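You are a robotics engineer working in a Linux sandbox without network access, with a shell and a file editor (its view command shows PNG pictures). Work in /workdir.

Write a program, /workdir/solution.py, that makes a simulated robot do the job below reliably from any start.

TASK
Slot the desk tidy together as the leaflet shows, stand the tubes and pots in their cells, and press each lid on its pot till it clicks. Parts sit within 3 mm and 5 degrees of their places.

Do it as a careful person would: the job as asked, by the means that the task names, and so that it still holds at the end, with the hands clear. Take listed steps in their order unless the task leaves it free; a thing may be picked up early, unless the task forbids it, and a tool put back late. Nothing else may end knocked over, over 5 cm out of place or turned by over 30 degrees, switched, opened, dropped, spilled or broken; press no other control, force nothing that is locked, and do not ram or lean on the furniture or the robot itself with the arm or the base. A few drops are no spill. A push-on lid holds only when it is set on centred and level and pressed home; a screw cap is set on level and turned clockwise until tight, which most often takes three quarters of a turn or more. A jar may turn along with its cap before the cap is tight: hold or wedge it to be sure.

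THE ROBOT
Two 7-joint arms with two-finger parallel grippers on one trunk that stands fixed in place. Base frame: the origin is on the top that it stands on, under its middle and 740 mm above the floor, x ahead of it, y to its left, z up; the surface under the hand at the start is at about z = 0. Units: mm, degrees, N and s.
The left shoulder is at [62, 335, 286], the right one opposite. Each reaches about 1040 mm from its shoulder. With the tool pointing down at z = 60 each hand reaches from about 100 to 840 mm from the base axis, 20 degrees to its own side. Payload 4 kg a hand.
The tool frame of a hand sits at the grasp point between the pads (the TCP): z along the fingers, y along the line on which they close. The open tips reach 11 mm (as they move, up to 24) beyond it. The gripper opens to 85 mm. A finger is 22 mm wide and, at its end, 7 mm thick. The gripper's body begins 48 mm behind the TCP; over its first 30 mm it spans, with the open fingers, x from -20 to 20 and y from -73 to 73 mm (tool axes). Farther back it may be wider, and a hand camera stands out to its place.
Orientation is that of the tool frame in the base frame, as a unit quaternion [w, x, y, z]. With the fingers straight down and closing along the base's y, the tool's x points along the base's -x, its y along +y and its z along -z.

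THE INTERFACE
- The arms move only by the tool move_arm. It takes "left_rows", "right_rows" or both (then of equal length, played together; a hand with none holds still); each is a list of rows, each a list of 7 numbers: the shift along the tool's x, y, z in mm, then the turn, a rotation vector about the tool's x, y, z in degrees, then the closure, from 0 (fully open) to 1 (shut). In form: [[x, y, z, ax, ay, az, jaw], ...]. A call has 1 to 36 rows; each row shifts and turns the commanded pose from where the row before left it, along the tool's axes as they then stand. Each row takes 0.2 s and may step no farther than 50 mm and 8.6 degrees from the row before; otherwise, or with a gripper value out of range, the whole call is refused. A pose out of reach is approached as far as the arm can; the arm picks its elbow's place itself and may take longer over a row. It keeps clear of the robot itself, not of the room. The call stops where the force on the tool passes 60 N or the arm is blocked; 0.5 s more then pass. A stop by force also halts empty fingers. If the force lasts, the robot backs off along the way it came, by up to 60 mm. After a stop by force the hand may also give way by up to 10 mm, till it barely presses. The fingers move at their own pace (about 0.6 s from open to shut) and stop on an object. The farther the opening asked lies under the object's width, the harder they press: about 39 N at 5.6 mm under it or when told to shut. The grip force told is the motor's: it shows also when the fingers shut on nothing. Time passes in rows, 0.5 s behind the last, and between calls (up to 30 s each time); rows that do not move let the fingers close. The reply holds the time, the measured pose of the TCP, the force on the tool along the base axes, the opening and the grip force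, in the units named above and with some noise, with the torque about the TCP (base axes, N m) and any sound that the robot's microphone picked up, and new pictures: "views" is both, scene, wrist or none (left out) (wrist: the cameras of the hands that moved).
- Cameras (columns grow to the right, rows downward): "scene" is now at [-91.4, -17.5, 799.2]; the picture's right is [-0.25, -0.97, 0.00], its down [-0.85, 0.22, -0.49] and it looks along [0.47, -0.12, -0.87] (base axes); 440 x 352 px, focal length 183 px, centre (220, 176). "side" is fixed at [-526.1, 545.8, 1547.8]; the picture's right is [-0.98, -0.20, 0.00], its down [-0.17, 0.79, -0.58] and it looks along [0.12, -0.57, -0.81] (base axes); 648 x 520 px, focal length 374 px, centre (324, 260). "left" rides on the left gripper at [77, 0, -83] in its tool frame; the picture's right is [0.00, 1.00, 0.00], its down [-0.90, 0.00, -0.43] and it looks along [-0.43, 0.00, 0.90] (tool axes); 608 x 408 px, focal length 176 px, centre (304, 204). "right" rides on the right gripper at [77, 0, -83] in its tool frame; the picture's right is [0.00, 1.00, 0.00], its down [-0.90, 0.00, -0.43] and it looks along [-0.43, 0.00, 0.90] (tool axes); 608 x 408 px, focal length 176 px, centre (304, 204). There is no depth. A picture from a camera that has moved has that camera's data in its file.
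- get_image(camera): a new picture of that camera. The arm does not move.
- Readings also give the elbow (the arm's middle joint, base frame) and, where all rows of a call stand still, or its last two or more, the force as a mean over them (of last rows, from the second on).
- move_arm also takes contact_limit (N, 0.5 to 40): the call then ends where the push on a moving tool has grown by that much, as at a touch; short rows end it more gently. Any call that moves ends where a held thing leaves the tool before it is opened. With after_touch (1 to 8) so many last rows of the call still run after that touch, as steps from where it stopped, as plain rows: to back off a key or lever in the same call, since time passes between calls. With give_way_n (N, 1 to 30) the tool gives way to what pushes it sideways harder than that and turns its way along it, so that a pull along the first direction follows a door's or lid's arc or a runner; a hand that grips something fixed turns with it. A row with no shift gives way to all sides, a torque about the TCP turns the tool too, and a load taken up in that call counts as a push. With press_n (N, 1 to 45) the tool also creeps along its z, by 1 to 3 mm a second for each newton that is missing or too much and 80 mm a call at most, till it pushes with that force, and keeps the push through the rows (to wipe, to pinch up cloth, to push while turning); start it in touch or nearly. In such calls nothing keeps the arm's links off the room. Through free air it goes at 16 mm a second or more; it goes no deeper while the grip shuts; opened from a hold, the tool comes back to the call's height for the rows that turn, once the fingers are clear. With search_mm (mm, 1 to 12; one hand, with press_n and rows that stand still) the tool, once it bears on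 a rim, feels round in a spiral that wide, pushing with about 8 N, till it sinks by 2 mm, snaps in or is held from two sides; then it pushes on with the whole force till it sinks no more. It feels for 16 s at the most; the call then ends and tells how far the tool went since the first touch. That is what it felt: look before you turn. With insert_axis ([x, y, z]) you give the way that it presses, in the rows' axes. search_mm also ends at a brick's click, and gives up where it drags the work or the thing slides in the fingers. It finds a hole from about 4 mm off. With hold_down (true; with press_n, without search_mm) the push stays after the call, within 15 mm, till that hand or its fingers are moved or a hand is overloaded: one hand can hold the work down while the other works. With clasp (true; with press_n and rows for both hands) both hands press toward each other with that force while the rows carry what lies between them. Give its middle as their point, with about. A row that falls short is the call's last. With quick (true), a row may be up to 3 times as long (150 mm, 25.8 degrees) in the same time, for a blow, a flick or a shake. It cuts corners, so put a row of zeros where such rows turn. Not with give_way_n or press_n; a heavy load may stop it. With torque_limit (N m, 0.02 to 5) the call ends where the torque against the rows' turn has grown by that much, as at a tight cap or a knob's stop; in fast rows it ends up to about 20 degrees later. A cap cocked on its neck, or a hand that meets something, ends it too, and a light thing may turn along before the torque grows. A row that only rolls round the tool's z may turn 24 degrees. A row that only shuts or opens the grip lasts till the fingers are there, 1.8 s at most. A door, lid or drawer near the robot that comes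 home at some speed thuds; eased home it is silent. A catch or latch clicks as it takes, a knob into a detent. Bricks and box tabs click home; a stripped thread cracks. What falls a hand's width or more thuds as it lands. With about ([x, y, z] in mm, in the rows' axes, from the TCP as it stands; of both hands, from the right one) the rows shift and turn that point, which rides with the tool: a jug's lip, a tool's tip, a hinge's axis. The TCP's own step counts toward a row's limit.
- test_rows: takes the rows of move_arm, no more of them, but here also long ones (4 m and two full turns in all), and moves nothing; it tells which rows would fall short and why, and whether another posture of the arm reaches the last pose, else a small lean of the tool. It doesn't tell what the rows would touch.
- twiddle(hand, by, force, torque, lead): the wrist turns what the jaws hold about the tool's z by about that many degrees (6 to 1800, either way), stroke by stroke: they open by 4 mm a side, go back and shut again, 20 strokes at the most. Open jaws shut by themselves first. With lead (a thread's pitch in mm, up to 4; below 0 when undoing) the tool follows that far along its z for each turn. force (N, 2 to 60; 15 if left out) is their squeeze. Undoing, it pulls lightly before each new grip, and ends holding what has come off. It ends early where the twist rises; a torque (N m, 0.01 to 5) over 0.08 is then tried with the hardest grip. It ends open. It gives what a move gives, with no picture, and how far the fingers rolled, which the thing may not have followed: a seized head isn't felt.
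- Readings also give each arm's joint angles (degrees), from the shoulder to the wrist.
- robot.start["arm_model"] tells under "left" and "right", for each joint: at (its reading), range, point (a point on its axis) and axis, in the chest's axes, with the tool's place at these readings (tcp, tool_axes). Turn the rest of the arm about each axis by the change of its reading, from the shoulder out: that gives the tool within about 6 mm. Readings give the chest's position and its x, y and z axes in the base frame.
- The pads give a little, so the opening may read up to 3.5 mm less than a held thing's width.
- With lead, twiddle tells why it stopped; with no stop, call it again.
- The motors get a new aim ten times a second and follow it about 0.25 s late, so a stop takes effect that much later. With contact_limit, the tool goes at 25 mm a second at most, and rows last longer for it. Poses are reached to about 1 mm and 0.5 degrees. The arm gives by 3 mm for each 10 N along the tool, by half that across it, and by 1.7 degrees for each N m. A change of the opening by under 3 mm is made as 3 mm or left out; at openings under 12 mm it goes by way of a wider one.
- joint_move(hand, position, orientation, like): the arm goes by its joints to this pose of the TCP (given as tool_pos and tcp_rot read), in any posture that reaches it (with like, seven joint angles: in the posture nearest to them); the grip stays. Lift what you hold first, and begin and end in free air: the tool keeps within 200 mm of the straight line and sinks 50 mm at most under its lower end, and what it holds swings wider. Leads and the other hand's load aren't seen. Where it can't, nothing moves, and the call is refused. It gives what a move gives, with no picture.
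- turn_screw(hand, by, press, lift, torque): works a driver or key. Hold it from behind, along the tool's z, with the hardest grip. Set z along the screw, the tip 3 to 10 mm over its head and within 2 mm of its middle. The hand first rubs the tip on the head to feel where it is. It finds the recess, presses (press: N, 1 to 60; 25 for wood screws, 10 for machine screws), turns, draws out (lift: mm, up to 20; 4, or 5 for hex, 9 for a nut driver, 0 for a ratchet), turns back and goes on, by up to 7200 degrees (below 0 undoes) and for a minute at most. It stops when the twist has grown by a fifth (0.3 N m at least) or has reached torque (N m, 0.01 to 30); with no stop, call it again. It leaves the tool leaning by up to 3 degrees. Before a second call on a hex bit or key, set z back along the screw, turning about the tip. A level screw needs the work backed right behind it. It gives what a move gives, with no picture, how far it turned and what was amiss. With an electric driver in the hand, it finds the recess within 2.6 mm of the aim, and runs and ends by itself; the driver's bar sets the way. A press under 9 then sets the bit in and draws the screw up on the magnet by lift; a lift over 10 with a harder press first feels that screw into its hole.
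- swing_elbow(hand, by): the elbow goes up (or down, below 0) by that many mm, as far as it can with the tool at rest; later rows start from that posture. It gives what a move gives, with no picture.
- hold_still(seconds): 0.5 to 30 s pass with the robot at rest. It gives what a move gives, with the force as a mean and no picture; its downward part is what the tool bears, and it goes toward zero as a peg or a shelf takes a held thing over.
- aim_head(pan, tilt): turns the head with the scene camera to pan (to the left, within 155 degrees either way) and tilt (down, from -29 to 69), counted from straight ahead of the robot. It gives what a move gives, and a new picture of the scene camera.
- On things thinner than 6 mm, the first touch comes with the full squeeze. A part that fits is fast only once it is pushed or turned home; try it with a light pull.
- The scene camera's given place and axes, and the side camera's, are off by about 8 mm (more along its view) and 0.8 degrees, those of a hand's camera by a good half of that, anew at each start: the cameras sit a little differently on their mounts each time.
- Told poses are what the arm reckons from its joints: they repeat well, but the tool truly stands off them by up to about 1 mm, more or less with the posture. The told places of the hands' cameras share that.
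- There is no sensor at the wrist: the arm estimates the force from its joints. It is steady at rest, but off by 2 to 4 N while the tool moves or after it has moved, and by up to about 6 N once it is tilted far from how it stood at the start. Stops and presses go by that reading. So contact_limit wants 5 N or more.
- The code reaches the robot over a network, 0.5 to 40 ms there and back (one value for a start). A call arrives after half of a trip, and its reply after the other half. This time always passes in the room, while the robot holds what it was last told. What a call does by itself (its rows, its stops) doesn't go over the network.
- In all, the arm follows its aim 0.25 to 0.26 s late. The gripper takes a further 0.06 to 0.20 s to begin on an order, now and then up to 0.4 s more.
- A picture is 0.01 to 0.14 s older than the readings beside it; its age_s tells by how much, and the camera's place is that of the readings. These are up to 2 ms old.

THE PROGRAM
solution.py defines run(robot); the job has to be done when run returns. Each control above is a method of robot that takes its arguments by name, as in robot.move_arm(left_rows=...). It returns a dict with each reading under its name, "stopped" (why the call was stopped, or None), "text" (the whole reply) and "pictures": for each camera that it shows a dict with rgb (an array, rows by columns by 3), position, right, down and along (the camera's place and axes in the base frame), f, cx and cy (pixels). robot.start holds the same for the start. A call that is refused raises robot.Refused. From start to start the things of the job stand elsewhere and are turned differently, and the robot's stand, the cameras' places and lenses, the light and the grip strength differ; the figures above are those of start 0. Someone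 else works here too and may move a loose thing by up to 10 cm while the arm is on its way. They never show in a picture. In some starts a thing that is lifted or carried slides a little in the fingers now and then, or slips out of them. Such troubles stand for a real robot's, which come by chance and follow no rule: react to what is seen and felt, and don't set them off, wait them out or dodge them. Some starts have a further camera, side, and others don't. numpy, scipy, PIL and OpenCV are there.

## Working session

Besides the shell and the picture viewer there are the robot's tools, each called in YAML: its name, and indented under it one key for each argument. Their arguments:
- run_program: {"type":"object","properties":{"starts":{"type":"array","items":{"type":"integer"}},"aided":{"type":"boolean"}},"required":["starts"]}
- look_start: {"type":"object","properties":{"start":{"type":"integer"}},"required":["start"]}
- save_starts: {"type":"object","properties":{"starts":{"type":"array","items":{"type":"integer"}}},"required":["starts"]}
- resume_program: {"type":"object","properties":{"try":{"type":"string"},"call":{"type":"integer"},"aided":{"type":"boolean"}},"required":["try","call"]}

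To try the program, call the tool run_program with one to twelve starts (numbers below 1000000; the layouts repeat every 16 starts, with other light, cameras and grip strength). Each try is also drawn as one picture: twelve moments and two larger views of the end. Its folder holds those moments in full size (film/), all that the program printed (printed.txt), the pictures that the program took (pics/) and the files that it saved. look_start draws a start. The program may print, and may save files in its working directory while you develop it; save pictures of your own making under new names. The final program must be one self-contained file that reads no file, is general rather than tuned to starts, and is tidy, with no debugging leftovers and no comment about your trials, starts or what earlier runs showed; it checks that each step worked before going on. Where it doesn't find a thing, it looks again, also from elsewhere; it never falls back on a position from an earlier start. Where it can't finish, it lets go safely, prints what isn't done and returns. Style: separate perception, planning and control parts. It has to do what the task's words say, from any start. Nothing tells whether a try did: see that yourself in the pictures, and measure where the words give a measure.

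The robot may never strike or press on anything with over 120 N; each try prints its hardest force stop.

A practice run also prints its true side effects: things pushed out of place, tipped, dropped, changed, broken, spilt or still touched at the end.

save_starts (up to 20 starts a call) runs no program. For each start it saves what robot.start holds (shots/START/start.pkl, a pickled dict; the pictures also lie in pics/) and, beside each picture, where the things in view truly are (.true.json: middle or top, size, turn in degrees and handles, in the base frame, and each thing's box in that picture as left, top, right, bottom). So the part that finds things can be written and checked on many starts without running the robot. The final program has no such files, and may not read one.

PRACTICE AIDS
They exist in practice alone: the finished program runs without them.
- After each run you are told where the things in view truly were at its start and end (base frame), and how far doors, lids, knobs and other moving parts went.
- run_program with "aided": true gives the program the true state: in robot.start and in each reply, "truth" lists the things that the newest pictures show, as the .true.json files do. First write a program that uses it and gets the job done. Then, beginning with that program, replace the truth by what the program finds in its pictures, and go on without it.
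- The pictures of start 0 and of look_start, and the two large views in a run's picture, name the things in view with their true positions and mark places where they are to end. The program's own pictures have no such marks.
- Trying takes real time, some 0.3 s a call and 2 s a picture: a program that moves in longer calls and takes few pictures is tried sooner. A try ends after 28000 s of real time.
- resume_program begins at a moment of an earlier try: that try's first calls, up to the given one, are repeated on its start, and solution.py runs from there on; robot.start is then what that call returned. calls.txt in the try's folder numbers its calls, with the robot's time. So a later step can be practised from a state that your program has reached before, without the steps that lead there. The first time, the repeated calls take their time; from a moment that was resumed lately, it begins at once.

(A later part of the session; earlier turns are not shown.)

```bash
cd /workdir/dev; cat dd.py; ls ../runs/*/scenes.pkl | wc -l; ls ../runs/*/scenes.pkl | awk -F/ '{print $3}' | tr '\n' ' '; grep -n "solids(" src/*.py | cut -c1-170
```

```text
from dv import *
import functools
@functools.lru_cache(1)
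def vs(run): return views(run)
def cases(runs):
    out=[]
    for run in runs:
        f=rundir(run)+'/scenes.pkl'
        last=0
        if not os.path.exists(f): continue
        with open(f,'rb') as fh:
            while True:
                try: d=pickle.load(fh)
                except EOFError: break
                P={p.name:p for p in PARTS}
                sc=Scene(Pose(*d['base']),{r:Pose(*p) for r,p in zip(RACKS,d['racks'])},{P[n]:Pose(*q) for n,q in d['loose'].items()},{P[n]:P[n].home for n in d['fitted']})
                V=vs(run)[:d['n']]; k=0
                if run[0]==15:
                    while k<6 and 'overview' in V[-1-k].tag: k+=1
                else:
                    while 'look_round' in V[-1-k].tag and d['n']-k>last: k+=1
                last=d['n']
                T=sorted(d['truth'],key=lambda t:min([-np.linalg.norm(q.apply([0,0,36.5])-t['centre']) for p,q in sc.poses().items() if p in SLOPING],key=abs,default=0))
                out.append(types.SimpleNamespace(run=run,n=d['n'],part=P[d['part']],scene=sc,views=V[-k:] if k else [],place=d['place'],truth=T[0] if T else None))
    return out
R15=[(15,s) for s in range(44,52)]
52
015_start44 015_start45 015_start46 015_start47 015_start48 015_start49 015_start50 015_start51 017_start56 017_start57 017_start58 017_start59 018_start20 019_start60 019_start61 019_start62 019_start63 020_start60 020_start61 020_start62 020_start63 021_start64 021_start65 021_start66 021_start67 022_start68 022_start69 022_start70 022_start71 023_start72 023_start73 023_start74 023_start75 025_start76 025_start81 025_start82 025_start84 025_start85 025_start86 026_start84 026_start88 026_start89 026_start90 026_start91 026_start94 026_start97 027_start100 027_start101 027_start90 029_start103 029_start110 029_start113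 src/10_kit.py:197:    def solids(self, but=()):
src/25_base.py:87:    blockers = [*blockers, *replace(scene, base=guess.shifted(-2.0 * UP)).solids()]
src/25_base.py:97:                    (3, 2, 2), scene.solids())
src/25_base.py:111:    blockers = [*blockers, *scene.solids()]
src/26_parts.py:112:    sightings = [sight_round(views, part, place, scene.solids(but=[part])) for place in places]
src/27_fallen.py:31:                               for solids in (map(Solid, scene.trays()), scene.solids(), look_alikes))
src/27_fallen.py:86:        look_alikes = [*scene.solids(but=unlike), *map(Solid, scene.leaflets())]
src/27_fallen.py:214:    search, blockers = Search(views, part, scene), [*scene.solids(), *map(Solid, scene.trays(BASE_TOP - 3.0))]
src/27_fallen.py:254:        return max(ways, key=lambda way: hollowness(views, cup, way, scene.solids(but=[cup])))
src/50_job.py:79:                blockers = scene.solids(but=[part])
src/50_job.py:217:            sighting = sight_round(views, part, scene.loose[part], scene.solids(but=[part]))
src/50_job.py:242:        guess, blockers = scene.base @ part.home, scene.solids(but=[part])
```

```bash
cd /workdir/dev; cat > e.py <<'E'
from ed import *
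sub('10','''    def leaflets(self):
        """The corners of the wedges that the leaflets take up, leaning back behind the slotted panels."""
        section = ((-12.0, 0.0), (200.0, 0.0), (190.0, 200.0 * LEAFLET_SLOPE))
        return [self.racks[RACKS[1]].apply([[LEAFLET_FOOT + back, y, z] for y in span for back, z in section])
                for span in LEAFLET_SPANS]
''','''    def leaflets(self, grown=0.0):
        """The wedges that the leaflets take up, leaning back behind the slotted panels."""
        section = ((-grown, 0.0), (200.0, 0.0), (200.0 - grown, 200.0 * LEAFLET_SLOPE))
        return [Solid(self.racks[RACKS[1]].apply([[LEAFLET_FOOT + back, y, z] for y in span for back, z in section]))
                for span in LEAFLET_SPANS]
''')
sub('10','''        return [Solid(pose.apply(part.corners())) for part, pose in self.poses(but).items()]
''','''        """What may hide a thing from view: the parts and the leaflets."""
        return [Solid(pose.apply(part.corners())) for part, pose in self.poses(but).items()] + self.leaflets(-6.0)
''')
sub('27','*map(Solid, scene.leaflets())]','*scene.leaflets(12.0)]')
cut('26','def colour_share','def top_edges','''def colour_share(part, view, pose, blockers=()):
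    """How much of a cup's wall, or of a lid's disc, shows the part's colour."""
    if isinstance(part, Lid):
        points = np.r_[circle(13.0, LID_DISC), circle(18.0, LID_DISC)]
    else:
        points = np.concatenate([circle(CUP_RADIUS, z) for z in np.linspace(8.0, part.height - 8.0, 6)])
        points = points[(unit(pose.local(view.camera.pos) - points) * points)[:, :2].sum(1) > 0.15 * CUP_RADIUS]
    colours = view.colours(pose.apply(points), blockers)
    return float(tint(part, colours).mean()) if len(colours) > 8 else 0.0


''')
cut('26','def sight_round','def find_round','''def sight_round(views, part, guess, blockers=()):
    """A cup or a lid near the guess, and how sure it is by shape and colour that it is this one.

    That goes by the better half of the views that should show it, since it may be shaded or hidden in the others."""
    def sureness(own):
        shape = own.share(within=1.2) * min(1.0, own.count(within=1.2) / 16)
        if isinstance(part, Lid):
            shape *= 0.7 * min(1.0, 6.0 * own.share(KNOB, within=1.2))
        return shape * colour_share(part, own.matches[0].view, own.pose, blockers)

    fit = fit_round(views, part, guess, blockers)
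    scores = sorted(sureness(Fit(fit.pose, [match])) for match in fit.matches if match.expected > 12)
    return Sighting(float(np.mean(scores[len(scores) // 2:] or [0.0])), fit.pose)


''')
E
python3 e.py; cat > a.py <<'E'
# survey regression: true and false sureness, old and new
from dv import *
import re,importlib.util
open('/tmp/old_mod.py','w').write(''.join(open(f).read() for f in sorted(glob.glob('/tmp/src_027/*.py'))))
import old_mod as O
run=sys.argv[1]; n,s=re.match(r'.*/(\d+)_start(\d+)',run).groups()
V=[v for v in views((int(n),s))[:24] if v.tag.startswith('views_from<survey')]
from sy import setup
sc,arms=setup(int(s)%16); true={p:sc.loose.pop(p,None) for p in TUBES+POTS+LIDS}
oP={p.name:p for p in O.PARTS}
for p in TUBES+POTS+LIDS:
    pl=[q for _,q in Area(*TABLE).search(V,top_edges(p),count=8)]
    bl=sc.solids()
    new=[sight_round(V,p,q,bl) for q in pl]; old=[O.sight_round(V,oP[p.name],q,bl[:-2]) for q in pl]
    t=true[p] or max(old,key=by_sureness).pose
    f=lambda L,k:max([(x.sureness,*x.pose.pos[:2].round()) for x in L if (apart(x.pose,t)<8)==k]+[(0,0,0)])
    print(s,p.name.replace(' ','_'),*[f'{f(L,k)[0]:.2f}' for k in(True,False) for L in(old,new)],*f(new,False)[1:])
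E
ls -d ../runs/02[5679]_* | xargs -P2 -n1 python3 a.py > /tmp/sv.txt 2>&1; wc -l /tmp/sv.txt; echo "start part true-old true-new false-old false-new"; sort -k4 -n /tmp/sv.txt | head -14; echo; sort -k6 -n /tmp/sv.txt | tail -14
```

```text
297 /tmp/sv.txt
start part true-old true-new false-old false-new
90 red_pot 0.49 0.00 0.05 0.11 586.0 106.0
90 red_pot 0.52 0.00 0.06 0.08 288.0 -180.0
103 yellow_pot_lid 0.26 0.29 0.07 0.16 429.0 -144.0
81 teal_tube 0.24 0.31 0.05 0.07 339.0 -367.0
87 yellow_pot_lid 0.31 0.33 0.07 0.14 429.0 -145.0
93 yellow_pot 0.35 0.38 0.02 0.04 585.0 106.0
97 teal_tube 0.33 0.38 0.03 0.05 340.0 -367.0
113 teal_tube 0.33 0.40 0.03 0.04 338.0 -367.0
90 yellow_pot 0.31 0.40 0.04 0.06 288.0 -180.0
95 purple_tube 0.39 0.40 0.04 0.06 448.0 -244.0
95 red_pot 0.38 0.41 0.04 0.07 307.0 -198.0
90 yellow_pot 0.31 0.42 0.04 0.05 288.0 -180.0
93 red_pot_lid 0.41 0.43 0.06 0.03 489.0 221.0
110 yellow_pot_lid 0.41 0.44 0.15 0.14 358.0 -366.0

99 orange_pot 0.90 0.94 0.25 0.28 197.0 -231.0
77 orange_pot_lid 0.58 0.66 0.12 0.29 146.0 86.0
92 orange_pot_lid 0.32 0.56 0.27 0.29 247.0 -245.0
79 red_pot_lid 0.49 0.50 0.20 0.30 239.0 -232.0
96 red_pot_lid 0.54 0.62 0.30 0.30 178.0 -350.0
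98 orange_pot_lid 0.59 0.64 0.19 0.30 364.0 -323.0
84 orange_pot_lid 0.65 0.69 0.15 0.31 167.0 -217.0
103 red_pot_lid 0.55 0.66 0.11 0.32 281.0 -209.0
91 orange_pot_lid 0.63 0.66 0.21 0.34 165.0 -166.0
97 red_pot_lid 0.56 0.64 0.14 0.39 251.0 -207.0
81 red_pot_lid 0.58 0.61 0.20 0.41 251.0 -207.0
98 yellow_pot_lid 0.55 0.59 0.23 0.46 248.0 -199.0
90 orange_pot 0.88 0.95 0.40 0.51 98.0 -148.0
90 orange_pot 0.87 0.95 0.41 0.53 97.0 -148.0
```

```bash
cd /workdir/dev; cat > b.py <<'E'
from dv import *
V=[v for v in views((27,90))[:24] if v.tag.startswith('views_from<survey')]
p=POTS[0]; fit=fit_round(V,p,level(166,-59,0))
ims=[]
for m in fit.matches:
    f=Fit(fit.pose,[m]); print(m.expected,f.share(within=1.2),colour_share(p,m.view,fit.pose))
    v=m.view;c=v.project(np.array([166,-59,30.])).astype(int); x0,y0=np.clip(c-50,0,[508,308]); ims.append(pic(v,3,(x0,y0,x0+100,y0+100),gain=1.3))
save('/workdir/pics/m.png',ims,4)
E
python3 b.py
```

```text
0 0.0 0.0
96 1.0 0.0
96 1.0 0.0
0 0.0 0.0
```

View /workdir/pics/m.png

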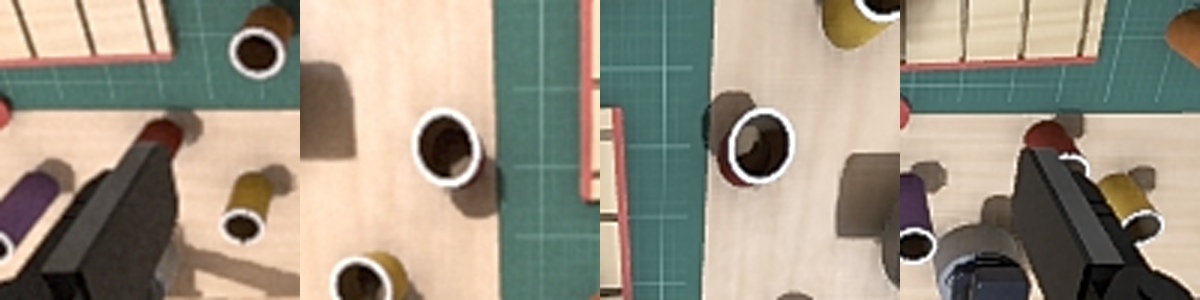

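```bash
cd /workdir/dev; cat > e.py <<'E'
from ed import *
cut('26','def colour_share','def top_edges','''def body_colours(part, view, pose, blockers):
    """The colours that the view shows on a cup's wall, or on a lid's disc."""
    if isinstance(part, Lid):
        points = np.r_[circle(13.0, LID_DISC), circle(18.0, LID_DISC)]
    else:
        points = np.concatenate([circle(CUP_RADIUS, z) for z in np.linspace(8.0, part.height - 8.0, 6)])
        points = points[(unit(pose.local(view.camera.pos) - points) * points)[:, :2].sum(1) > 0.15 * CUP_RADIUS]
    return view.colours(pose.apply(points), blockers)


''')
cut('26','def sight_round','def find_round','''def better_half(scores):
    return float(np.mean(sorted(scores)[len(scores) // 2:])) if scores else 0.0


def sight_round(views, part, guess, blockers=()):
    """A cup or a lid near the guess, and how sure it is by shape and colour that it is this one.

    Both go by the better half of the views that should show them, since it may be shaded or hidden in the others."""
    def shape(own):
        knob = 0.7 * min(1.0, 6.0 * own.share(KNOB, within=1.2)) if isinstance(part, Lid) else 1.0
        return knob * own.share(within=1.2) * min(1.0, own.count(within=1.2) / 16)

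    fit = fit_round(views, part, guess, blockers)
    shapes = [shape(Fit(fit.pose, [match])) for match in fit.matches if match.expected > 12]
    colours = [body_colours(part, view, fit.pose, blockers) for view in views]
    tints = [tint(part, shown).mean() for shown in colours if len(shown) > 8]
    return Sighting(better_half(shapes) * better_half(tints), fit.pose)


''')
E
python3 e.py; ls -d ../runs/02[5679]_* | xargs -P2 -n1 python3 a.py > /tmp/sv.txt 2>&1; wc -l /tmp/sv.txt; echo "start part true-old true-new false-old false-new"; sort -k4 -n /tmp/sv.txt | head -8; echo; sort -k6 -n /tmp/sv.txt | tail -24; awk '$6>0.6*$4' /tmp/sv.txt
```

```text
297 /tmp/sv.txt
start part true-old true-new false-old false-new
90 red_pot 0.49 0.00 0.05 0.12 586.0 106.0
90 red_pot 0.52 0.00 0.06 0.08 288.0 -180.0
103 yellow_pot_lid 0.26 0.29 0.07 0.18 429.0 -144.0
81 teal_tube 0.24 0.31 0.05 0.07 339.0 -367.0
87 yellow_pot_lid 0.31 0.34 0.07 0.14 429.0 -145.0
97 teal_tube 0.33 0.38 0.03 0.05 340.0 -367.0
93 yellow_pot 0.35 0.39 0.02 0.06 373.0 213.0
90 yellow_pot 0.31 0.40 0.04 0.06 288.0 -180.0

87 red_pot_lid 0.55 0.68 0.09 0.30 282.0 -209.0
98 orange_pot_lid 0.59 0.65 0.19 0.30 364.0 -323.0
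103 red_pot_lid 0.55 0.67 0.11 0.32 281.0 -209.0
79 red_pot_lid 0.49 0.54 0.20 0.32 239.0 -232.0
84 orange_pot_lid 0.65 0.69 0.15 0.33 167.0 -217.0
86 red_pot_lid 0.41 0.56 0.18 0.33 243.0 -184.0
89 red_pot_lid 0.58 0.66 0.23 0.33 199.0 -232.0
99 orange_pot_lid 0.65 0.68 0.16 0.33 405.0 -181.0
83 yellow_pot_lid 0.51 0.56 0.22 0.34 314.0 -199.0
86 orange_pot_lid 0.61 0.67 0.19 0.34 452.0 -225.0
113 red_pot_lid 0.63 0.67 0.14 0.35 250.0 -207.0
102 red_pot_lid 0.44 0.48 0.16 0.36 244.0 -184.0
88 orange_pot 0.81 0.87 0.26 0.36 371.0 212.0
91 orange_pot_lid 0.63 0.67 0.21 0.36 165.0 -166.0
92 orange_pot_lid 0.32 0.55 0.27 0.36 247.0 -245.0
77 orange_pot_lid 0.58 0.66 0.12 0.37 146.0 86.0
81 orange_pot_lid 0.46 0.58 0.20 0.37 178.0 7.0
96 red_pot_lid 0.54 0.62 0.30 0.37 178.0 -350.0
83 orange_pot_lid 0.66 0.69 0.22 0.40 403.0 -180.0
97 red_pot_lid 0.56 0.64 0.14 0.43 251.0 -207.0
81 red_pot_lid 0.58 0.61 0.20 0.51 251.0 -207.0
90 orange_pot 0.88 0.95 0.40 0.52 98.0 -148.0
90 orange_pot 0.87 0.95 0.41 0.53 97.0 -148.0
98 yellow_pot_lid 0.55 0.62 0.23 0.56 248.0 -199.0
81 red_pot_lid 0.58 0.61 0.20 0.51 251.0 -207.0
81 orange_pot_lid 0.46 0.58 0.20 0.37 178.0 7.0
83 yellow_pot_lid 0.51 0.56 0.22 0.34 314.0 -199.0
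88 red_pot_lid 0.42 0.46 0.09 0.28 374.0 84.0
90 red_pot 0.52 0.00 0.06 0.08 288.0 -180.0
92 orange_pot_lid 0.32 0.55 0.27 0.36 247.0 -245.0
97 red_pot_lid 0.56 0.64 0.14 0.43 251.0 -207.0
102 red_pot_lid 0.44 0.48 0.16 0.36 244.0 -184.0
90 red_pot 0.49 0.00 0.05 0.12 586.0 106.0
98 yellow_pot_lid 0.55 0.62 0.23 0.56 248.0 -199.0
103 yellow_pot_lid 0.26 0.29 0.07 0.18 429.0 -144.0
```

```bash
cd /workdir/dev; cat > e.py <<'E'
from ed import *
cut('26','def body_colours','def top_edges','''def colour_share(part, views, pose, blockers=()):
    """How much of a cup's wall, or of a lid's disc, shows the part's colour."""
    colours = []
    for view in views:
        if isinstance(part, Lid):
            points = np.r_[circle(13.0, LID_DISC), circle(18.0, LID_DISC)]
        else:
            points = np.concatenate([circle(CUP_RADIUS, z) for z in np.linspace(8.0, part.height - 8.0, 6)])
            facing = (unit(pose.local(view.camera.pos) - points) * points)[:, :2].sum(1) / CUP_RADIUS
            points = points[facing > 0.15]
        colours.append(view.colours(pose.apply(points), blockers))
    colours = np.concatenate(colours)
    return float(tint(part, colours).mean()) if len(colours) > 8 else 0.0


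''')
cut('26','def better_half','def find_round','''def sight_round(views, part, guess, blockers=()):
    """A cup or a lid near the guess, and how sure it is by shape and colour that it is this one.

    The shape goes by the better half of the views that should show it, since it may be shaded in the others."""
    def shape(own):
        knob = 0.7 * min(1.0, 6.0 * own.share(KNOB, within=1.2)) if isinstance(part, Lid) else 1.0
        return knob * own.share(within=1.2) * min(1.0, own.count(within=1.2) / 16)

    fit = fit_round(views, part, guess, blockers)
    shapes = sorted(shape(Fit(fit.pose, [match])) for match in fit.matches if match.expected > 12) or [0.0]
    return Sighting(np.mean(shapes[len(shapes) // 2:]) * colour_share(part, views, fit.pose, blockers), fit.pose)


''')
sub('50','''        sightings = {part: find_round(views, part, Area(*TABLE), self.scene) for part in TUBES + POTS + LIDS}
        self.scene.loose.update({part: seen.pose for part, seen in sightings.items() if seen.sureness > SURE})
        for part, sighting in sightings.items():
            note('found', part, sighting)
            if part not in self.scene.loose:
                with contextlib.suppress(Baffled):
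                    self.search_for(part, sighting.pose.pos if sighting.pose else MEETING_PLACE)
        self.stands = dict(self.scene.loose)
''','''        for parts in (TUBES + POTS, LIDS):
            self.locate_round(parts, views)
        self.stands = dict(self.scene.loose)
''')
sub('50','''    def locate_tidy(self, views''','''    def locate_round(self, parts, views):
        """Enters cups or lids in the scene, the plainest first, so that none of them is taken for another."""
        def sighting_of(part):
            return find_round(views, part, Area(*TABLE), self.scene)

        for part in sorted(parts, key=lambda part: -sighting_of(part).sureness):
            sighting = sighting_of(part)
            note('found', part, sighting)
            if sighting.sureness > SURE:
                self.scene.loose[part] = sighting.pose
            else:
                with contextlib.suppress(Baffled):
                    self.search_for(part, sighting.pose.pos if sighting.pose else MEETING_PLACE)

    def locate_tidy(self, views''')
sub('50','''    def sight(self, part, views, sure=SURE):
        """A loose part's pose about where it was (None if it is gone), and how far its top leans aside."""
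        scene = self.scene
        if not isinstance(part, Panel):
            sighting = sight_round(views, part, scene.loose[part], scene.solids(but=[part]))
            if sighting.sureness <= sure:
                sighting = find_round(views[-1:], part, around(scene.loose[part].pos, 130.0), scene)
            note('confirm', part, sighting)
            return sighting.pose if sighting.sureness > sure else None, 0.0
''','''    def sight(self, part, views):
        """A loose part's pose about where it was (None if it is gone), and how far its top leans aside."""
        scene, was = self.scene, self.scene.loose[part]
        if not isinstance(part, Panel):
            sighting = sight_round(views, part, was, scene.solids(but=[part]))
            if sighting.sureness <= SURE:
                sighting = max(sighting, find_round(views, part, around(was.pos, 130.0), scene), key=by_sureness)
            note('confirm', part, sighting)
            enough = FAINT if apart(sighting.pose, was) < 4.0 else SURE
            return sighting.pose if sighting.sureness > enough else None, 0.0
''')
sub('50','SURE = 0.28\n','SURE = 0.28\nFAINT = 0.08\n')
sub('50','''    def take_standing(self, part, plan):
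        """Grips a part by its top, after a look whether it is still there.  Returns whether that worked."""
''','''    def take_standing(self, part, plan, vouched):
        """Grips a part by its top, after a look whether it is still there.  Returns whether that worked.

        Where a search from all round has just vouched for its place, one poor view doesn't count against that."""
''')
sub('50','''        seen, aside = self.sight(part, views)
        if not seen:
''','''        seen, aside = self.sight(part, views)
        seen = seen or (planned_at if vouched else None)
        if not seen:
''')
sub('50','''        still, _ = self.sight(part, [*views[:isinstance(part, Panel)], arm.look()], SURE / 2)
        if clear and still and apart(still, seen) < 4.0 and self.grip_top(part, pose):
''','''        still, _ = self.sight(part, [*views[:isinstance(part, Panel)], arm.look()])
        if clear and (apart(still, seen) < 4.0 if still else vouched) and self.grip_top(part, pose):
''')
sub('50','''                if isinstance(part, Panel):
                    taking = self.take_leaning if part in self.strayed else self.take_standing
                else:
                    taking = self.take_standing
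                    if part not in self.stands or scene.loose[part].pos[2] < 5.0:
                        self.stands[part] = scene.loose[part]
                plan = plan if taking(part, plan) else None
''','''                if not isinstance(part, Panel) and (part not in self.stands or scene.loose[part].pos[2] < 5.0):
                    self.stands[part] = scene.loose[part]
                leaning = isinstance(part, Panel) and part in self.strayed
                taken = self.take_leaning(part, plan) if leaning else self.take_standing(part, plan, vouched=tries > 1)
                plan = plan if taken else None
''')
E
python3 e.py; ls -d ../runs/02[5679]_* | xargs -P2 -n1 python3 a.py > /tmp/sv.txt 2>&1; wc -l /tmp/sv.txt; echo "start part true-old true-new false-old false-new"; sort -k4 -n /tmp/sv.txt | head -8; echo; sort -k6 -n /tmp/sv.txt | tail -8; awk '$6>0.6*$4' /tmp/sv.txt
```

```text
297 /tmp/sv.txt
start part true-old true-new false-old false-new
81 teal_tube 0.24 0.24 0.05 0.06 339.0 -367.0
103 yellow_pot_lid 0.26 0.26 0.07 0.13 429.0 -144.0
90 yellow_pot 0.31 0.31 0.04 0.04 288.0 -180.0
90 yellow_pot 0.31 0.31 0.04 0.04 371.0 213.0
87 yellow_pot_lid 0.31 0.32 0.07 0.11 429.0 -145.0
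97 teal_tube 0.33 0.33 0.03 0.05 340.0 -367.0
78 red_pot 0.33 0.34 0.06 0.06 146.0 -148.0
93 yellow_pot 0.35 0.36 0.02 0.03 373.0 213.0

77 orange_pot_lid 0.58 0.63 0.12 0.31 146.0 86.0
83 orange_pot_lid 0.66 0.66 0.22 0.33 403.0 -180.0
88 orange_pot 0.81 0.85 0.26 0.33 371.0 212.0
81 red_pot_lid 0.58 0.59 0.20 0.34 251.0 -207.0
96 red_pot_lid 0.54 0.60 0.30 0.35 178.0 -350.0
98 yellow_pot_lid 0.55 0.58 0.23 0.39 248.0 -199.0
90 orange_pot 0.87 0.87 0.41 0.41 97.0 -148.0
90 orange_pot 0.88 0.88 0.40 0.41 98.0 -148.0
92 orange_pot_lid 0.32 0.49 0.27 0.30 247.0 -245.0
98 yellow_pot_lid 0.55 0.58 0.23 0.39 248.0 -199.0
```

```bash
cd /workdir/dev; cp /tmp/src_027/26_parts.py src/26_parts.py; cat > e.py <<'E'
from ed import *
sub('50','''        best = Sighting(SURE, None)
''','''        best = Sighting(SURE / 2 if self.thorough else SURE, None)
''')
sub('50','Where a search from all round has just vouched for its place, one poor view doesn\'t count against that.','Where earlier looks have vouched for its place, one poor view doesn\'t count against them.')
E
python3 e.py; cat > b.py <<'E'
from dv import *
from sy import setup
V=picviews((28,113))
sc,arms=setup(1)
sc.base=level(318,-44,0,-86)
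L=V[10:16]; mount,fit=calibrate(L,level(311,-45,0,-86)); print(fit.share())
for v in V:
    if v.side=='left': v.remount(mount)
lid=LIDS[1]
for p in PARTS:
    sc.loose.pop(p,None)
    if p is not lid: sc.fitted[p]=p.home
S=Scout.__new__(Scout); S.scene=sc; S.strayed={lid:np.array([575,233,0.])}
for a,b in((125,129),(129,134),(139,144),(144,149),(153,157),(172,176)):
    vs=V[a:b]
    s=sight_round(vs,lid,level(660,257,0),sc.solids()); print('  sight',s.sureness,s.pose.pos)
    s=S.spot(lid,vs,np.array([575,233,0.])); print('  spot',s.sureness,s.pose.pos,s.pose.tilt, likely_place(vs,lid,sc))
sc.loose[lid]=level(660,257,0); print(plan_taking(lid,sc,arms,arms[1]).cost)
E
python3 b.py
```

```text
0.9830899308224442
  sight 0.3194198476436526 [659.55 258.38   0.  ]
  spot 0.3216392290592193 [659.56 258.38   0.  ] 0.0 [656. 256.   0.]
  sight 0.5038013328453006 [659.32 257.6    0.  ]
  spot 0.5038186285096377 [659.31 257.59   0.  ] 0.0 [656. 256.   0.]
  sight 0.37390079287145406 [659.15 257.98   0.  ]
  spot 0.3970062956978631 [659.94 257.75  -2.16] 0.665566618334459 [656. 256.   0.]
  sight 0.44976063470045724 [659.26 257.31   0.  ]
  spot 0.4565292771273547 [659.78 257.59  -2.07] 0.9419818983608106 [656. 256.   0.]
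  sight 0.41994632297838236 [659.19 257.5    0.  ]
  spot 0.41583816497258735 [659.21 257.51   0.  ] 0.0 [656. 256.   0.]
  sight 0.3688598858726608 [659.45 257.69   0.  ]
  spot 0.36895851613758324 [659.56 257.64   0.  ] 0.0 [656. 256.   0.]
11.516273555662364
```

```bash
cd /workdir/dev; cat > e.py <<'E'
from ed import *
cut('35','@dataclass\nclass Drag:','def cross_grips','''@dataclass
class Drag:
    """Where the shut fingers come down, on a fallen panel's face or behind its end, and how they shift it."""
    arm: object
    tool: Pose
    shift: np.ndarray
    on_face: bool
    cost: float


def pulls(panel, pose, arms, points):
    """The ways to shift a fallen panel by bearing on its upper face, which slips where that slopes."""
    presses, downhill = [], upper_face(pose) * pose.rot[:, 0]
    for arm, along, share, heading in itertools.product(arms, (0, -25, 25), (0.5, 0.3, 0.7), range(0, 360, 30)):
        spot = pose.apply([upper_face(pose) * BOARD / 2, along, share * panel.top(along)])
        tool = pointing_down(spot + tip_reach(0.0) * UP, heading)
        presses.append((pose_cost(arm, tool, 0.0, points) + 0.1 * abs(along) + 20.0 * abs(share - 0.5), arm, tool))
    cost, arm, tool = min(presses, key=first)
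    for way, length in itertools.product(circle(1.0, 0.0, 12), (25.0, 45.0, 70.0, 100.0)):
        if steepness(pose) < 35.0 or downhill @ way > 0.3:
            slip = 2.0 * max(0.0, steepness(pose) - 10.0) * (1.0 - unit(downhill[:2]) @ way[:2])
            arrival = pose_cost(arm, tool.shifted(length * way), 0.0, points)
            yield Drag(arm, tool, length * way, True, cost + arrival + slip)


def pushes(panel, pose, arms, points):
    """The ways to shift a fallen panel lengthwise by pushing at one of its ends."""
    for side, length in itertools.product((1.0, -1.0), (55.0, 90.0, 125.0, 160.0)):
        way, end, ways = side * unit(pose.rot[:, 1] * [1, 1, 0]), -side * panel.half_length, []
        for arm, share, spin in itertools.product(arms, (0.2, 0.35, 0.5, 0.65, 0.8), (90.0, -90.0)):
            spot = pose.apply([0.0, end, share * panel.top(end)])
            tool = pointing_down(spot - 20.0 * way + (tip_reach(0.0) - 3.0) * UP, bearing(way) + spin)
            cost = max(pose_cost(arm, tool.shifted(gone * way), 0.0, points) for gone in np.linspace(0.0, length, 5))
            ways.append(Drag(arm, tool, length * way, False, cost + 20.0 * abs(share - 0.5)))
        yield min(ways, key=by_cost)


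def plan_drag(panel, scene, arms):
    """How to shift a fallen panel so that it comes to lie flat, with room for the fingers at its edges."""
    pose, points = scene.loose[panel], near(obstacles(panel, scene, arms), scene.loose[panel].pos)
    lowest = min(BASE_TOP, pose.apply(panel.corners())[:, 2].min())
    flat, all_points = panel.laid_flat(pose, lowest + BOARD / 2), np.r_[points, floor(scene, pose.pos)]
    things = all_points[all_points[:, 2] > max(lowest + 6.0, min(BASE_TOP + 1.0, pose.apply(panel.middle)[2]))]

    def swept(moved):
        _, y, z = moved.local(things).T
        return np.sum((np.abs(y) < panel.half_length + 2.0) & (z > -2.0) & (z < panel.top(y) + 2.0))

    def outcome(shift):
        moved = flat.shifted(shift)
        pinch = min(pose_cost(arm, tool, width + 20.0, points) for tool, width in edge_grips(panel, moved) for arm in arms)
        return (pinch + 0.15 * np.linalg.norm(shift) + 4.0 * swept(moved) + swept(flat.shifted(shift / 2))
                + 0.04 * apart(moved, level(*MEETING_PLACE)))

    drags = [replace(drag, cost=drag.cost + outcome(drag.shift))
             for drag in (*pulls(panel, pose, arms, points), *pushes(panel, pose, arms, all_points))]
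    note('drags', drags)
    return min((drag for drag in drags if drag.cost < 3 * CRAMPED), key=by_cost, default=None)


''')
sub('35','''    for along, side in itertools.product((-50.0, -35.0, -18.0, 0.0, 18.0, 35.0, 50.0), (1.0, -1.0)):
        if along * side >= 0.0:
''','''    for along, side in itertools.product(np.arange(-4, 5) * 17.5, (1.0, -1.0)):
        if 0.0 <= along * side < panel.half_length - 15.0:
''')
cut('50','    def drag(self, panel, drag):','    def hand_over','''    def drag(self, panel, drag):
        """Shifts a fallen panel with the shut fingers, and looks where it has got to."""
        self.use(drag.arm)
        arm, middle = self.arm, self.scene.loose[panel].apply(panel.middle)
        arm.asked = 0.0
        if drag.on_face:
            self.reach(drag.tool.shifted(-8.0 * UP), UP)
            arm.move(arm.aim.shifted(drag.shift), 4.0, press_n=7.0)
        elif not self.reach(drag.tool, UP) or arm.move(arm.aim.shifted(drag.shift), 5.0, contact_limit=10.0):
            self.scene.bumps.append(arm.tips)
        note('dragged', self)
        self.withdraw(0.0)
        self.search_for(panel, middle + arm.pose.pos - drag.tool.pos)

''')
E
python3 e.py; sed -i "s/    if tag=='judged': pass/    if tag in('judged','drags'): pass/; s/log('DRAG',q.arm.side,round(q.cost),q.tool.pos,q.shift)/log('DRAG',q.arm.side,'pull' if q.on_face else 'push',round(q.cost),q.tool.pos,q.shift)/" rec.py
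cat > b.py <<'E'
from dv import *
from sy import setup
import time
sc,arms=setup(14)
sc.base=level(303,-83.9,0,-87.7)
sc.loose[LIDS[2]]=level(230,150,0)
p=SLOTTED[2]
for q in SLOPING+SLOTTED:
    sc.loose.pop(q,None)
    if q is not p: sc.fitted[q]=q.home
for tilt,c in((127,(416.8,-100.9,11.8)),(119,(411,-101,10)),(119,(411,-200,10))):
    R=turn([0,-tilt,0]); sc.loose[p]=Pose(np.array(c)-R@p.middle,R)
    t=time.time(); d=plan_drag(p,sc,arms); print(time.time()-t); h=plan_handover(p,sc,arms); print('handover',h and (h.cost,h.tool.pos))
    for d in sorted(NOTES['drags'][0],key=by_cost)[:5]: print('  ',d.arm.side,d.on_face,d.tool.pos,d.shift,round(d.cost))
E
python3 b.py
```

```text
3.688518524169922
handover None
   left False [412.73  15.1   30.03] [   0. -160.   -0.] 209
   left False [412.73  15.1   30.03] [  0. -90.  -0.] 232
   right True [ 415.6 -100.9   37.7] [-22.5  -38.97   0.  ] 241
   left False [412.73  15.1   30.03] [   0. -125.   -0.] 246
   left False [412.73  15.1   30.03] [  0. -55.  -0.] 253
4.357477426528931
handover None
   right False [411.   15.   31.3] [  0. -90.  -0.] 119
   right False [411.   15.   31.3] [   0. -160.   -0.] 129
   right False [411.   15.   31.3] [  0. -55.  -0.] 134
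   right False [411.   15.   31.3] [   0. -125.   -0.] 144
   right True [ 410.03 -101.     36.05] [ -0. -70.   0.] 165
3.1125781536102295
handover (np.float64(34.31242694367408), array([ 411.  , -235.  ,   22.68]))
   right True [ 410.03 -200.     36.05] [-12.5  -21.65   0.  ] 74
   right True [ 410.03 -200.     36.05] [-12.5   21.65   0.  ] 85
   right False [411.  -84.   31.3] [  0. -90.  -0.] 105
   right False [411.  -84.   31.3] [  0. -55.  -0.] 120
   right False [411.  -84.   31.3] [   0. -125.   -0.] 129
```

```bash
cd /workdir/dev; cat > b.py <<'E'
from dv import *
V=picviews((28,110))
out={}
for side,vs in(('right',V[2:8]),('left',V[10:16])):
    print([v.side for v in vs]); m,fit=calibrate(vs,level(309,-80,0,-87)); print(fit.share()); out[side]=(m.pos.tolist(),m.rot.tolist())
open('resume.py','w').write(f'''

def _resumed(self):
    M={out!r}
    for a in self.arms: a.mount=Pose(M[a.side][0],np.array(M[a.side][1]))
    sc=self.scene; sc.base=level(303,-83.9,0,-87.7); sc.racks={{RACKS[0]:level(355,112,0,-90),RACKS[1]:level(470,-100,0)}}
    for p in SLOPING+SLOTTED[:2]: sc.fitted[p]=p.home
    for p,xy in zip(TUBES+POTS+LIDS[:2],((449,-302),(450,-419),(305,-238),(259,-322),(146,-148),(358,-367),(167,74),(483,56))): sc.loose[p]=level(*xy,0)
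    self.stands=dict(sc.loose); self.stands[SLOTTED[2]]=sc.seat(SLOTTED[2]); self.strayed[SLOTTED[2]]=np.array([436.,-100,0])
    self.do_step(SLOTTED[2:])
Job.do=_resumed
''')
E
python3 b.py; ./build.sh dev/rec.py dev/resume.py; sed -n 284,308p ../runs/028_start110/calls.txt | tr '\n' ';'
```

```text
['right', 'right', 'right', 'right', 'right', 'right']
0.9719122739515198
['left', 'left', 'left', 'left', 'left', 'left']
0.9760986892829607
2763 solution.py
284 464.2 s move_arm;285 466.5 s move_arm;286 468.6 s move_arm;287 469.9 s move_arm;288 471.4 s move_arm;289 472.9 s move_arm;290 474.0 s move_arm;291 475.3 s move_arm;292 479.5 s joint_move;293 480.2 s move_arm;294 480.9 s move_arm;295 481.7 s move_arm;296 485.9 s joint_move;297 486.6 s move_arm;298 487.3 s move_arm;299 490.1 s move_arm;300 490.8 s move_arm;301 491.5 s move_arm;302 494.7 s joint_move;303 495.4 s move_arm;304 496.1 s move_arm;305 497.7 s move_arm;306 498.4 s move_arm;307 510.0 s move_arm;308 513.2 s joint_move;
```

resume_program:
  try: "runs/028_start110"
  call: 305
  aided: true

```text
start 110: the program ran to its end; ended at 991 s after 236 calls; force stops 0; side effects: none; picture: runs/030_start110/film.png
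truly, at the start (base frame, mm): grooved base middle [309.0, -80.0, 8.0], turned -87.0 degrees; sloping panel middle [355.0, 163.0, 43.0], turned -90.0 degrees; sloping panel middle [355.0, 129.0, 43.0], turned -90.0 degrees; sloping panel middle [355.0, 95.0, 43.0], turned -90.0 degrees; sloping panel middle [355.0, 61.0, 43.0], turned -90.0 degrees; low slotted panel middle [436.0, -100.0, 23.0], turned -90.0 degrees; medium slotted panel middle [470.0, -100.0, 30.0], turned -90.0 degrees; tall slotted panel middle [504.0, -100.0, 37.0], turned -90.0 degrees; blue pen tube middle [305.0, -238.0, 56.0], turned -35.0 degrees; teal pen tube middle [450.0, -419.0, 50.0], turned -161.0 degrees; purple pen tube middle [449.0, -302.0, 44.0], turned -118.0 degrees; red little pot middle [259.0, -322.0, 31.0], turned -110.0 degrees; orange little pot middle [146.0, -148.0, 31.0], turned 96.0 degrees; yellow little pot middle [358.0, -367.0, 31.0], turned 124.0 degrees; red pot lid middle [167.0, 74.0, 13.0], turned 160.0 degrees; orange pot lid middle [483.0, 56.0, 13.0], turned 19.0 degrees
truly, at the end (base frame, mm): grooved base middle [303.0, -83.0, 8.0], turned -88.0 degrees; sloping panel middle [299.0, 0.0, 44.0], turned -88.0 degrees; sloping panel middle [301.0, -56.0, 44.0], turned -88.0 degrees; sloping panel middle [304.0, -112.0, 44.0], turned -88.0 degrees; sloping panel middle [306.0, -168.0, 44.0], turned -88.0 degrees; low slotted panel middle [247.0, -85.0, 32.0], turned 92.0 degrees; medium slotted panel middle [303.0, -83.0, 39.0], turned -88.0 degrees; tall slotted panel middle [359.0, -82.0, 46.0], turned -88.0 degrees; blue pen tube middle [305.0, -238.0, 56.0], turned -35.0 degrees; teal pen tube middle [450.0, -419.0, 50.0], turned -161.0 degrees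; purple pen tube middle [449.0, -302.0, 44.0], turned -118.0 degrees; red little pot middle [259.0, -322.0, 31.0], turned -110.0 degrees; orange little pot middle [146.0, -148.0, 31.0], turned 96.0 degrees; yellow little pot middle [358.0, -367.0, 31.0], turned 124.0 degrees; red pot lid middle [167.0, 74.0, 13.0], turned 160.0 degrees; orange pot lid middle [483.0, 56.0, 13.0], turned 19.0 degrees
off: 1.5 1.5 1.1 1.2 1.0 0.0 0.1 201.5 357.7 213.8 294.7 144.8 241.5 163.4 260.6 -
time 990.7 views 51
```

```bash
cd /workdir/dev; cut -c1-200 ../runs/030_start110/log.txt
```

```text
504 v1    swing [ 14.   5.   6. 117.  -0.  58.  -8.] -> [  6.  38. -21.  70.  13.  75.  33.] [-0.5  0.4  0. ] 2.8 None
509 v2    swing [  6.  37. -21.  71.  13.  74.  34.] -> [ 64.  29.  20.  84. -10.  69. -23.] [ 0.4  0.1 -0.1] 3.5 None
515 v3    swing [ 64.  29.  19.  84. -10.  68. -24.] -> [ 44.  14.  22. 106.  -6.  60.  42.] [-0.3 -0.   0. ] 3.9 None
520 v4   track s0.72 n802 fl394 moved [0.2 0.4] berr[-2.1 -0.3] -0.2 
520 v4   searched low slotted panel 1.00 [ 425.9 -100.8   18.3] 119 err[0.  0.8 0. ] tilt120
520 v4 PINCH low slotted panel None
520 v4 DRAG right push 119 [411.2  15.2  31.3] [ -0.1 -90.    0. ]
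546 v4   dragged [410.4 -74.6  30.6] F[-1.8  1.  -0.8] op0.0 
551 v4    swing [ 62.  24.  36.  96. -15.  65. -21.] -> [ 21.  31.  21.  82. -11.  70.  61.] [ 0.4 -0.   0.5] 4.9 None
558 v5    swing [ 21.  30.  20.  82. -11.  69.  61.] -> [ 62.  18.  20. 101.  -7.  62. -19.] [-0.3  0.2 -0.1] 4.8 None
580 v9   track s0.77 n924 fl417 moved [-0.1  0.1] berr[-2.1 -0.4] -0.2 
580 v9   searched low slotted panel 0.94 [ 417.5 -177.4    4.6] 90 err[-0.6 -0.4  0.5] tilt90
580 v9 PINCH low slotted panel None
580 v9 DRAG right pull 29 [ 399.3 -201.6   30.9] [ 0. 25.  0.]
606 v9   dragged [ 399.8 -178.5   29.9] F[-0.8 -4.6  7.6] op0.0 
620 v11    swing [ 14.  -1.  16. 123.   0.  57.   2.] -> [  0.  34. -19.  76.  11.  71.  60.] [-0.2  0.1  0. ] 3.7 None
626 v12    swing [  0.  34. -19.  76.  11.  71.  60.] -> [ 29.  35. -17.  74.  10.  72. 113.] [ 0.8  0.1 -0.5] 3.4 None
633 v14   track s0.69 n705 fl355 moved [-0.2  0.2] berr[-1.8 -0.7] -0.1 
633 v14   searched low slotted panel 0.98 [ 418.1 -158.6    4.7] 92 err[-0.7 -0.8  0.2] tilt91
633 v14 PINCH low slotted panel None
633 v14 DRAG right pull 31 [ 401.1 -157.9   30.6] [ 0. 25.  0.]
658 v14   dragged [ 402.  -134.1   30.9] F[-0.6 -1.   6.2] op0.0 
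665 v15    swing [ 34.   0.  26. 122.  -0.  57. -27.] -> [  4.  32. -18.  80.  10.  70.  37.] [-0.2 -0.5  0.4] 3.9 None
671 v16    swing [  4.  31. -18.  81.  10.  69.  37.] -> [ 68.  23.  22.  94.  -9.  65. -24.] [ 0.3 -0.  -0.2] 3.7 None
689 v19   track s0.76 n888 fl439 moved [-0.  -0.4] berr[-1.8 -0.3] -0.2 
689 v19   searched low slotted panel 0.96 [ 418.6 -138.7    6.9] 98 err[ 0.4  0.1 -0.2] tilt99
689 v19 PINCH low slotted panel None
689 v19 DRAG right pull 30 [ 401.5 -138.1   30.8] [ -0. -25.   0.]
708 v19   dragged [ 402.9 -161.8   30.3] F[0.8 2.8 5.7] op0.0 
729 v22    swing [ 15.   0.  13. 122.   0.  57. -22.] -> [  0.  31. -18.  81.  10.  69.  40.] [-0.3 -0.2 -0.2] 3.8 None
740 v24   track s0.81 n951 fl428 moved [0.  0.1] berr[-1.8 -0.5] -0.2 
740 v24   searched low slotted panel 0.98 [ 420.2 -158.4    4.5] 90 err[0.4 0.8 0.2] tilt90
740 v24 PINCH low slotted panel None
740 v24 DRAG right pull 26 [ 403.2 -157.9   30.9] [ -0. -25.   0.]
762 v24   dragged [ 404.3 -181.8   29.8] F[-1.2  2.7  6. ] op0.0 
768 v25    swing [ 10.   1.  13. 122.  -0.  57. -18.] -> [ -1.  30. -16.  82.   9.  69.  43.] [ 0.3  0.  -0.2] 3.7 None
774 v26    swing [ -1.  30. -16.  82.   9.  69.  43.] -> [ 63.  18.  19. 101.  -7.  62. -21.] [-0.  -0.  -0.4] 3.9 None
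792 v29   track s0.78 n930 fl413 moved [-0.1 -0.3] berr[-1.7 -0.3] -0.2 
792 v29   searched low slotted panel 0.96 [ 420.7 -180.2    4.3] 90 err[-0.3  0.6 -0.3] tilt90
792 v29 PINCH low slotted panel None
792 v29 DRAG right pull 23 [ 403.7 -179.6   30.6] [ -0. -25.   0.]
811 v29   dragged [ 404.8 -202.4   29.8] F[-2.6  4.9  6.3] op0.0 
818 v30    swing [ 30.  33.  15.  76.  -9.  72. -74.] -> [ 66.  19.  22. 100.  -7.  62. -42.] [-0.5 -0.3  0.3] 2.4 None
826 v32    swing [  82.   -3.   27.  126.    2.   57. -136.] -> [ 63.  -1.  70. 123.   1.  57. -13.] [ 0.5 -0.   0.7] 6.9 None
840 v34   track s0.80 n892 fl394 moved [ 0.3 -0. ] berr[-1.9 -0.4] -0.2 
840 v34   searched low slotted panel 1.03 [ 422.  -200.2    3.8] 90 err[-0.2  0.2  0. ] tilt90
840 v34 PINCH low slotted panel right 41 [ 405.  -199.8   24.3] lean0 w34.0 to45
840 v34 DRAG right pull 56 [ 405.  -199.8   30.1] [-12.5 -21.7   0. ]
860 v34   dragged [ 394.9 -219.5   27.8] F[-0.6  3.5  7.3] op0.0 
867 v35    swing [ 26.  31.  10.  80.  -6.  70. -76.] -> [ 65.  16.  20. 104.  -6.  61. -42.] [-0.4 -0.  -0.2] 2.5 None
875 v37    swing [  78.   -6.   22.  128.    3.   57. -138.] -> [ 16.  -1.  27. 123.   0.  57.  -9.] [0.3 0.5 0.4] 7.2 None
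888 v39   track s0.81 n927 fl387 moved [0.1 0.1] berr[-2.  -0.6] -0.0 
888 v39   searched low slotted panel 1.05 [ 416.1 -216.     2.1] 90 err[ 0.1 -0.4  0.1] tilt90
888 v39 PINCH low slotted panel right 26 [ 399.1 -215.4   22.5] lean0 w34.0 to45
906 v39   pinching [ 398.9 -215.7   21.9] F[-0.5  0.4  4.6] op45.2  off [-0.2 -0.3 -0.6]
908 v39   pinched [ 399.7 -214.8   23.2] F[1.2 0.5 3.1] op34.1  off [0.6 0.6 0.7]
923 v42   offered s0.86 n265 fl34 err[ 1.1 -0.3  0.2] tilt45 own err[ 0.8 -0.3 -0.5] tilt45 43.5 guess err[ 0.7 -0.9 -0.4] tilt45 42 [  0.  -44.   38.3]
929 v42   grip [446.4  26.1 276.5] F[1.7 3.3 0.4] op3.9 
942 v44    swing [-39.   1.  -6.  96.   0.  83.  42.] -> [ -13.  -14.  -23.  109.  -38.   70. -111.] [-0.4 -0.5 -0.6] 8.4 None
964 v46   checked s0.90 n216 fl41 err[-0.2  0.1  1.7] tilt0 guess err[ 0.5 -0.1 -0.1] tilt0 moved [ 1.1 -0.1 -1.8] [ 0.1 -1.1 -0.1]
967 v47   track s0.94 n176 fl87 moved [-0.7 -1.8] berr[-0.3  1.1] -0.4 held err[0.5 0.9 1.7] tilt0
970 v48   track s0.74 n91 fl45 moved [-1.1  0.4] berr[0.7 0.8] -0.0 held err[0.1 0.7 1.1] tilt0
976 v49   seated [ 0.1  0.5 -0.9] 0.3 [ 248.2 -130.4   53.6] F[-1.3  1.7  1.7] op3.9  held err[0.6 0.9 0.9] tilt0
983 v50   track s0.84 n199 fl95 moved [0.6 0.3] berr[-0.9  0.8] -0.1 
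983 v50   inspect low slotted panel s1.00 n24 fl24 [ 0.  -1.2] TRUE[ 0. -0.  0.] tilt0
991 v50 END
```

```bash
cd /workdir/dev; cat > b.py <<'E'
from dv import *
from sy import setup
sc,arms=setup(14)
sc.base=level(303,-83.9,0,-87.7)
panel=p=SLOTTED[2]
for q in SLOPING+SLOTTED:
    sc.loose.pop(q,None)
    if q is not p: sc.fitted[q]=q.home
for p in (SLOTTED[2],SLOTTED[0],SLOPING[0]):
  panel=p;R=turn([0,-90,0]); pose=Pose(np.array([417.5,-177.4,4.6]),R); points=obstacles(p,sc,arms)
  for (tool, width), (giver, taker) in itertools.product(edge_grips(panel, pose), (arms, arms[::-1])):
        rolled = turn([45.0 * giver.mirror, 0.0, 0.0]) @ about_z(90.0 * upper_face(pose) * giver.mirror)
        meeting = Pose(MEETING_PLACE, rolled)
        holding = meeting @ pose.inverse() @ tool
        plan = plan_passing(panel, meeting, holding, width, taker, sc, points)
        print(p.name[:4],giver.side,round(pose.local(tool.pos)[1]),round(tool.heading),round(pose_cost(giver, tool, width + 11.0, near(points, pose.pos)),0),round(pose_cost(giver, holding, width),0),plan and (round(plan.cost),plan.grasp.pos),end=' | ' if giver.side=='right' else '\n')
E
python3 b.py
```

```text
low  right -70 90 7.0 inf None | low  left -70 90 19.0 1.0 (8, array([ 0.  ,  0.  , 38.28]))
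low  right -52 90 7.0 inf None | low  left -52 90 14.0 1.0 (10, array([ 0.  ,  0.  , 38.28]))
low  right -35 90 6.0 inf None | low  left -35 90 10.0 1.0 (26, array([ 0.  , 12.  , 38.28]))
low  right -18 90 138.0 inf None | low  left -18 90 139.0 1.0 (40, array([ 0.  , 44.  , 38.28]))
low  right 0 -90 274.0 1.0 (52, array([ 0.  , 44.  , 38.28])) | low  left 0 -90 276.0 inf (44, array([ 0.  , 44.  , 38.28]))
low  right 0 90 274.0 inf (52, array([ 0.  , 44.  , 38.28])) | low  left 0 90 274.0 1.0 (44, array([ 0.  , 44.  , 38.28]))
low  right 18 -90 274.0 1.0 None | low  left 18 -90 276.0 inf (41, array([  0.  , -44.  ,  38.28]))
low  right 35 -90 223.0 1.0 None | low  left 35 -90 225.0 inf (26, array([ 0.  ,  0.  , 44.28]))
low  right 52 -90 247.0 1.0 (41, array([ 0.  , 12.  , 44.28])) | low  left 52 -90 249.0 inf (10, array([ 0.  ,  0.  , 38.28]))
low  right 70 -90 274.0 1.0 (32, array([ 0.  , 12.  , 38.28])) | low  left 70 -90 275.0 inf (8, array([ 0.  ,  0.  , 38.28]))
tall right -70 90 155.0 inf None | tall left -70 90 164.0 1.0 (7, array([ 0.  ,  0.  , 52.28]))
tall right -52 90 155.0 inf None | tall left -52 90 161.0 1.0 (10, array([ 0.  ,  0.  , 52.28]))
tall right -35 90 86.0 inf None | tall left -35 90 89.0 1.0 (30, array([ 0.  , 12.  , 52.28]))
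tall right -18 90 9.0 inf None | tall left -18 90 9.0 1.0 None
tall right 0 -90 357.0 1.0 None | tall left 0 -90 360.0 inf (48, array([  0.  , -44.  ,  59.28]))
tall right 0 90 357.0 inf None | tall left 0 90 357.0 1.0 (48, array([  0.  , -44.  ,  59.28]))
tall right 18 -90 403.0 1.0 None | tall left 18 -90 405.0 inf (38, array([  0.  , -44.  ,  52.28]))
tall right 35 -90 28.0 1.0 None | tall left 35 -90 31.0 inf (37, array([  0.  , -44.  ,  52.28]))
tall right 52 -90 266.0 1.0 None | tall left 52 -90 268.0 inf (37, array([  0.  , -44.  ,  52.28]))
tall right 70 -90 403.0 1.0 (27, array([ 0.  ,  0.  , 52.28])) | tall left 70 -90 404.0 inf (37, array([  0.  , -44.  ,  52.28]))
slop right -53 -263 70.0 inf None | slop left -53 -263 77.0 1.0 (22, array([ 0.  , 28.  , 53.28]))
slop right -35 -263 86.0 inf None | slop left -35 -263 89.0 1.0 (75, array([ 0.  , 28.  , 53.28]))
slop right -18 -263 31.0 inf None | slop left -18 -263 31.0 1.0 None
slop right 0 -83 297.0 1.0 (65, array([  0.  , -44.  ,  60.28])) | slop left 0 -83 303.0 inf None
slop right 0 -263 297.0 inf None | slop left 0 -263 297.0 1.0 (63, array([  0.  , -44.  ,  60.28]))
slop right 17 -83 408.0 1.0 (39, array([  0.  , -44.  ,  42.28])) | slop left 17 -83 413.0 inf None
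slop right 35 -83 350.0 1.0 (26, array([  0.  , -28.  ,  39.28])) | slop left 35 -83 355.0 inf None
slop right 52 -83 387.0 1.0 (24, array([  0.  , -28.  ,  39.28])) | slop left 52 -83 391.0 inf None
```

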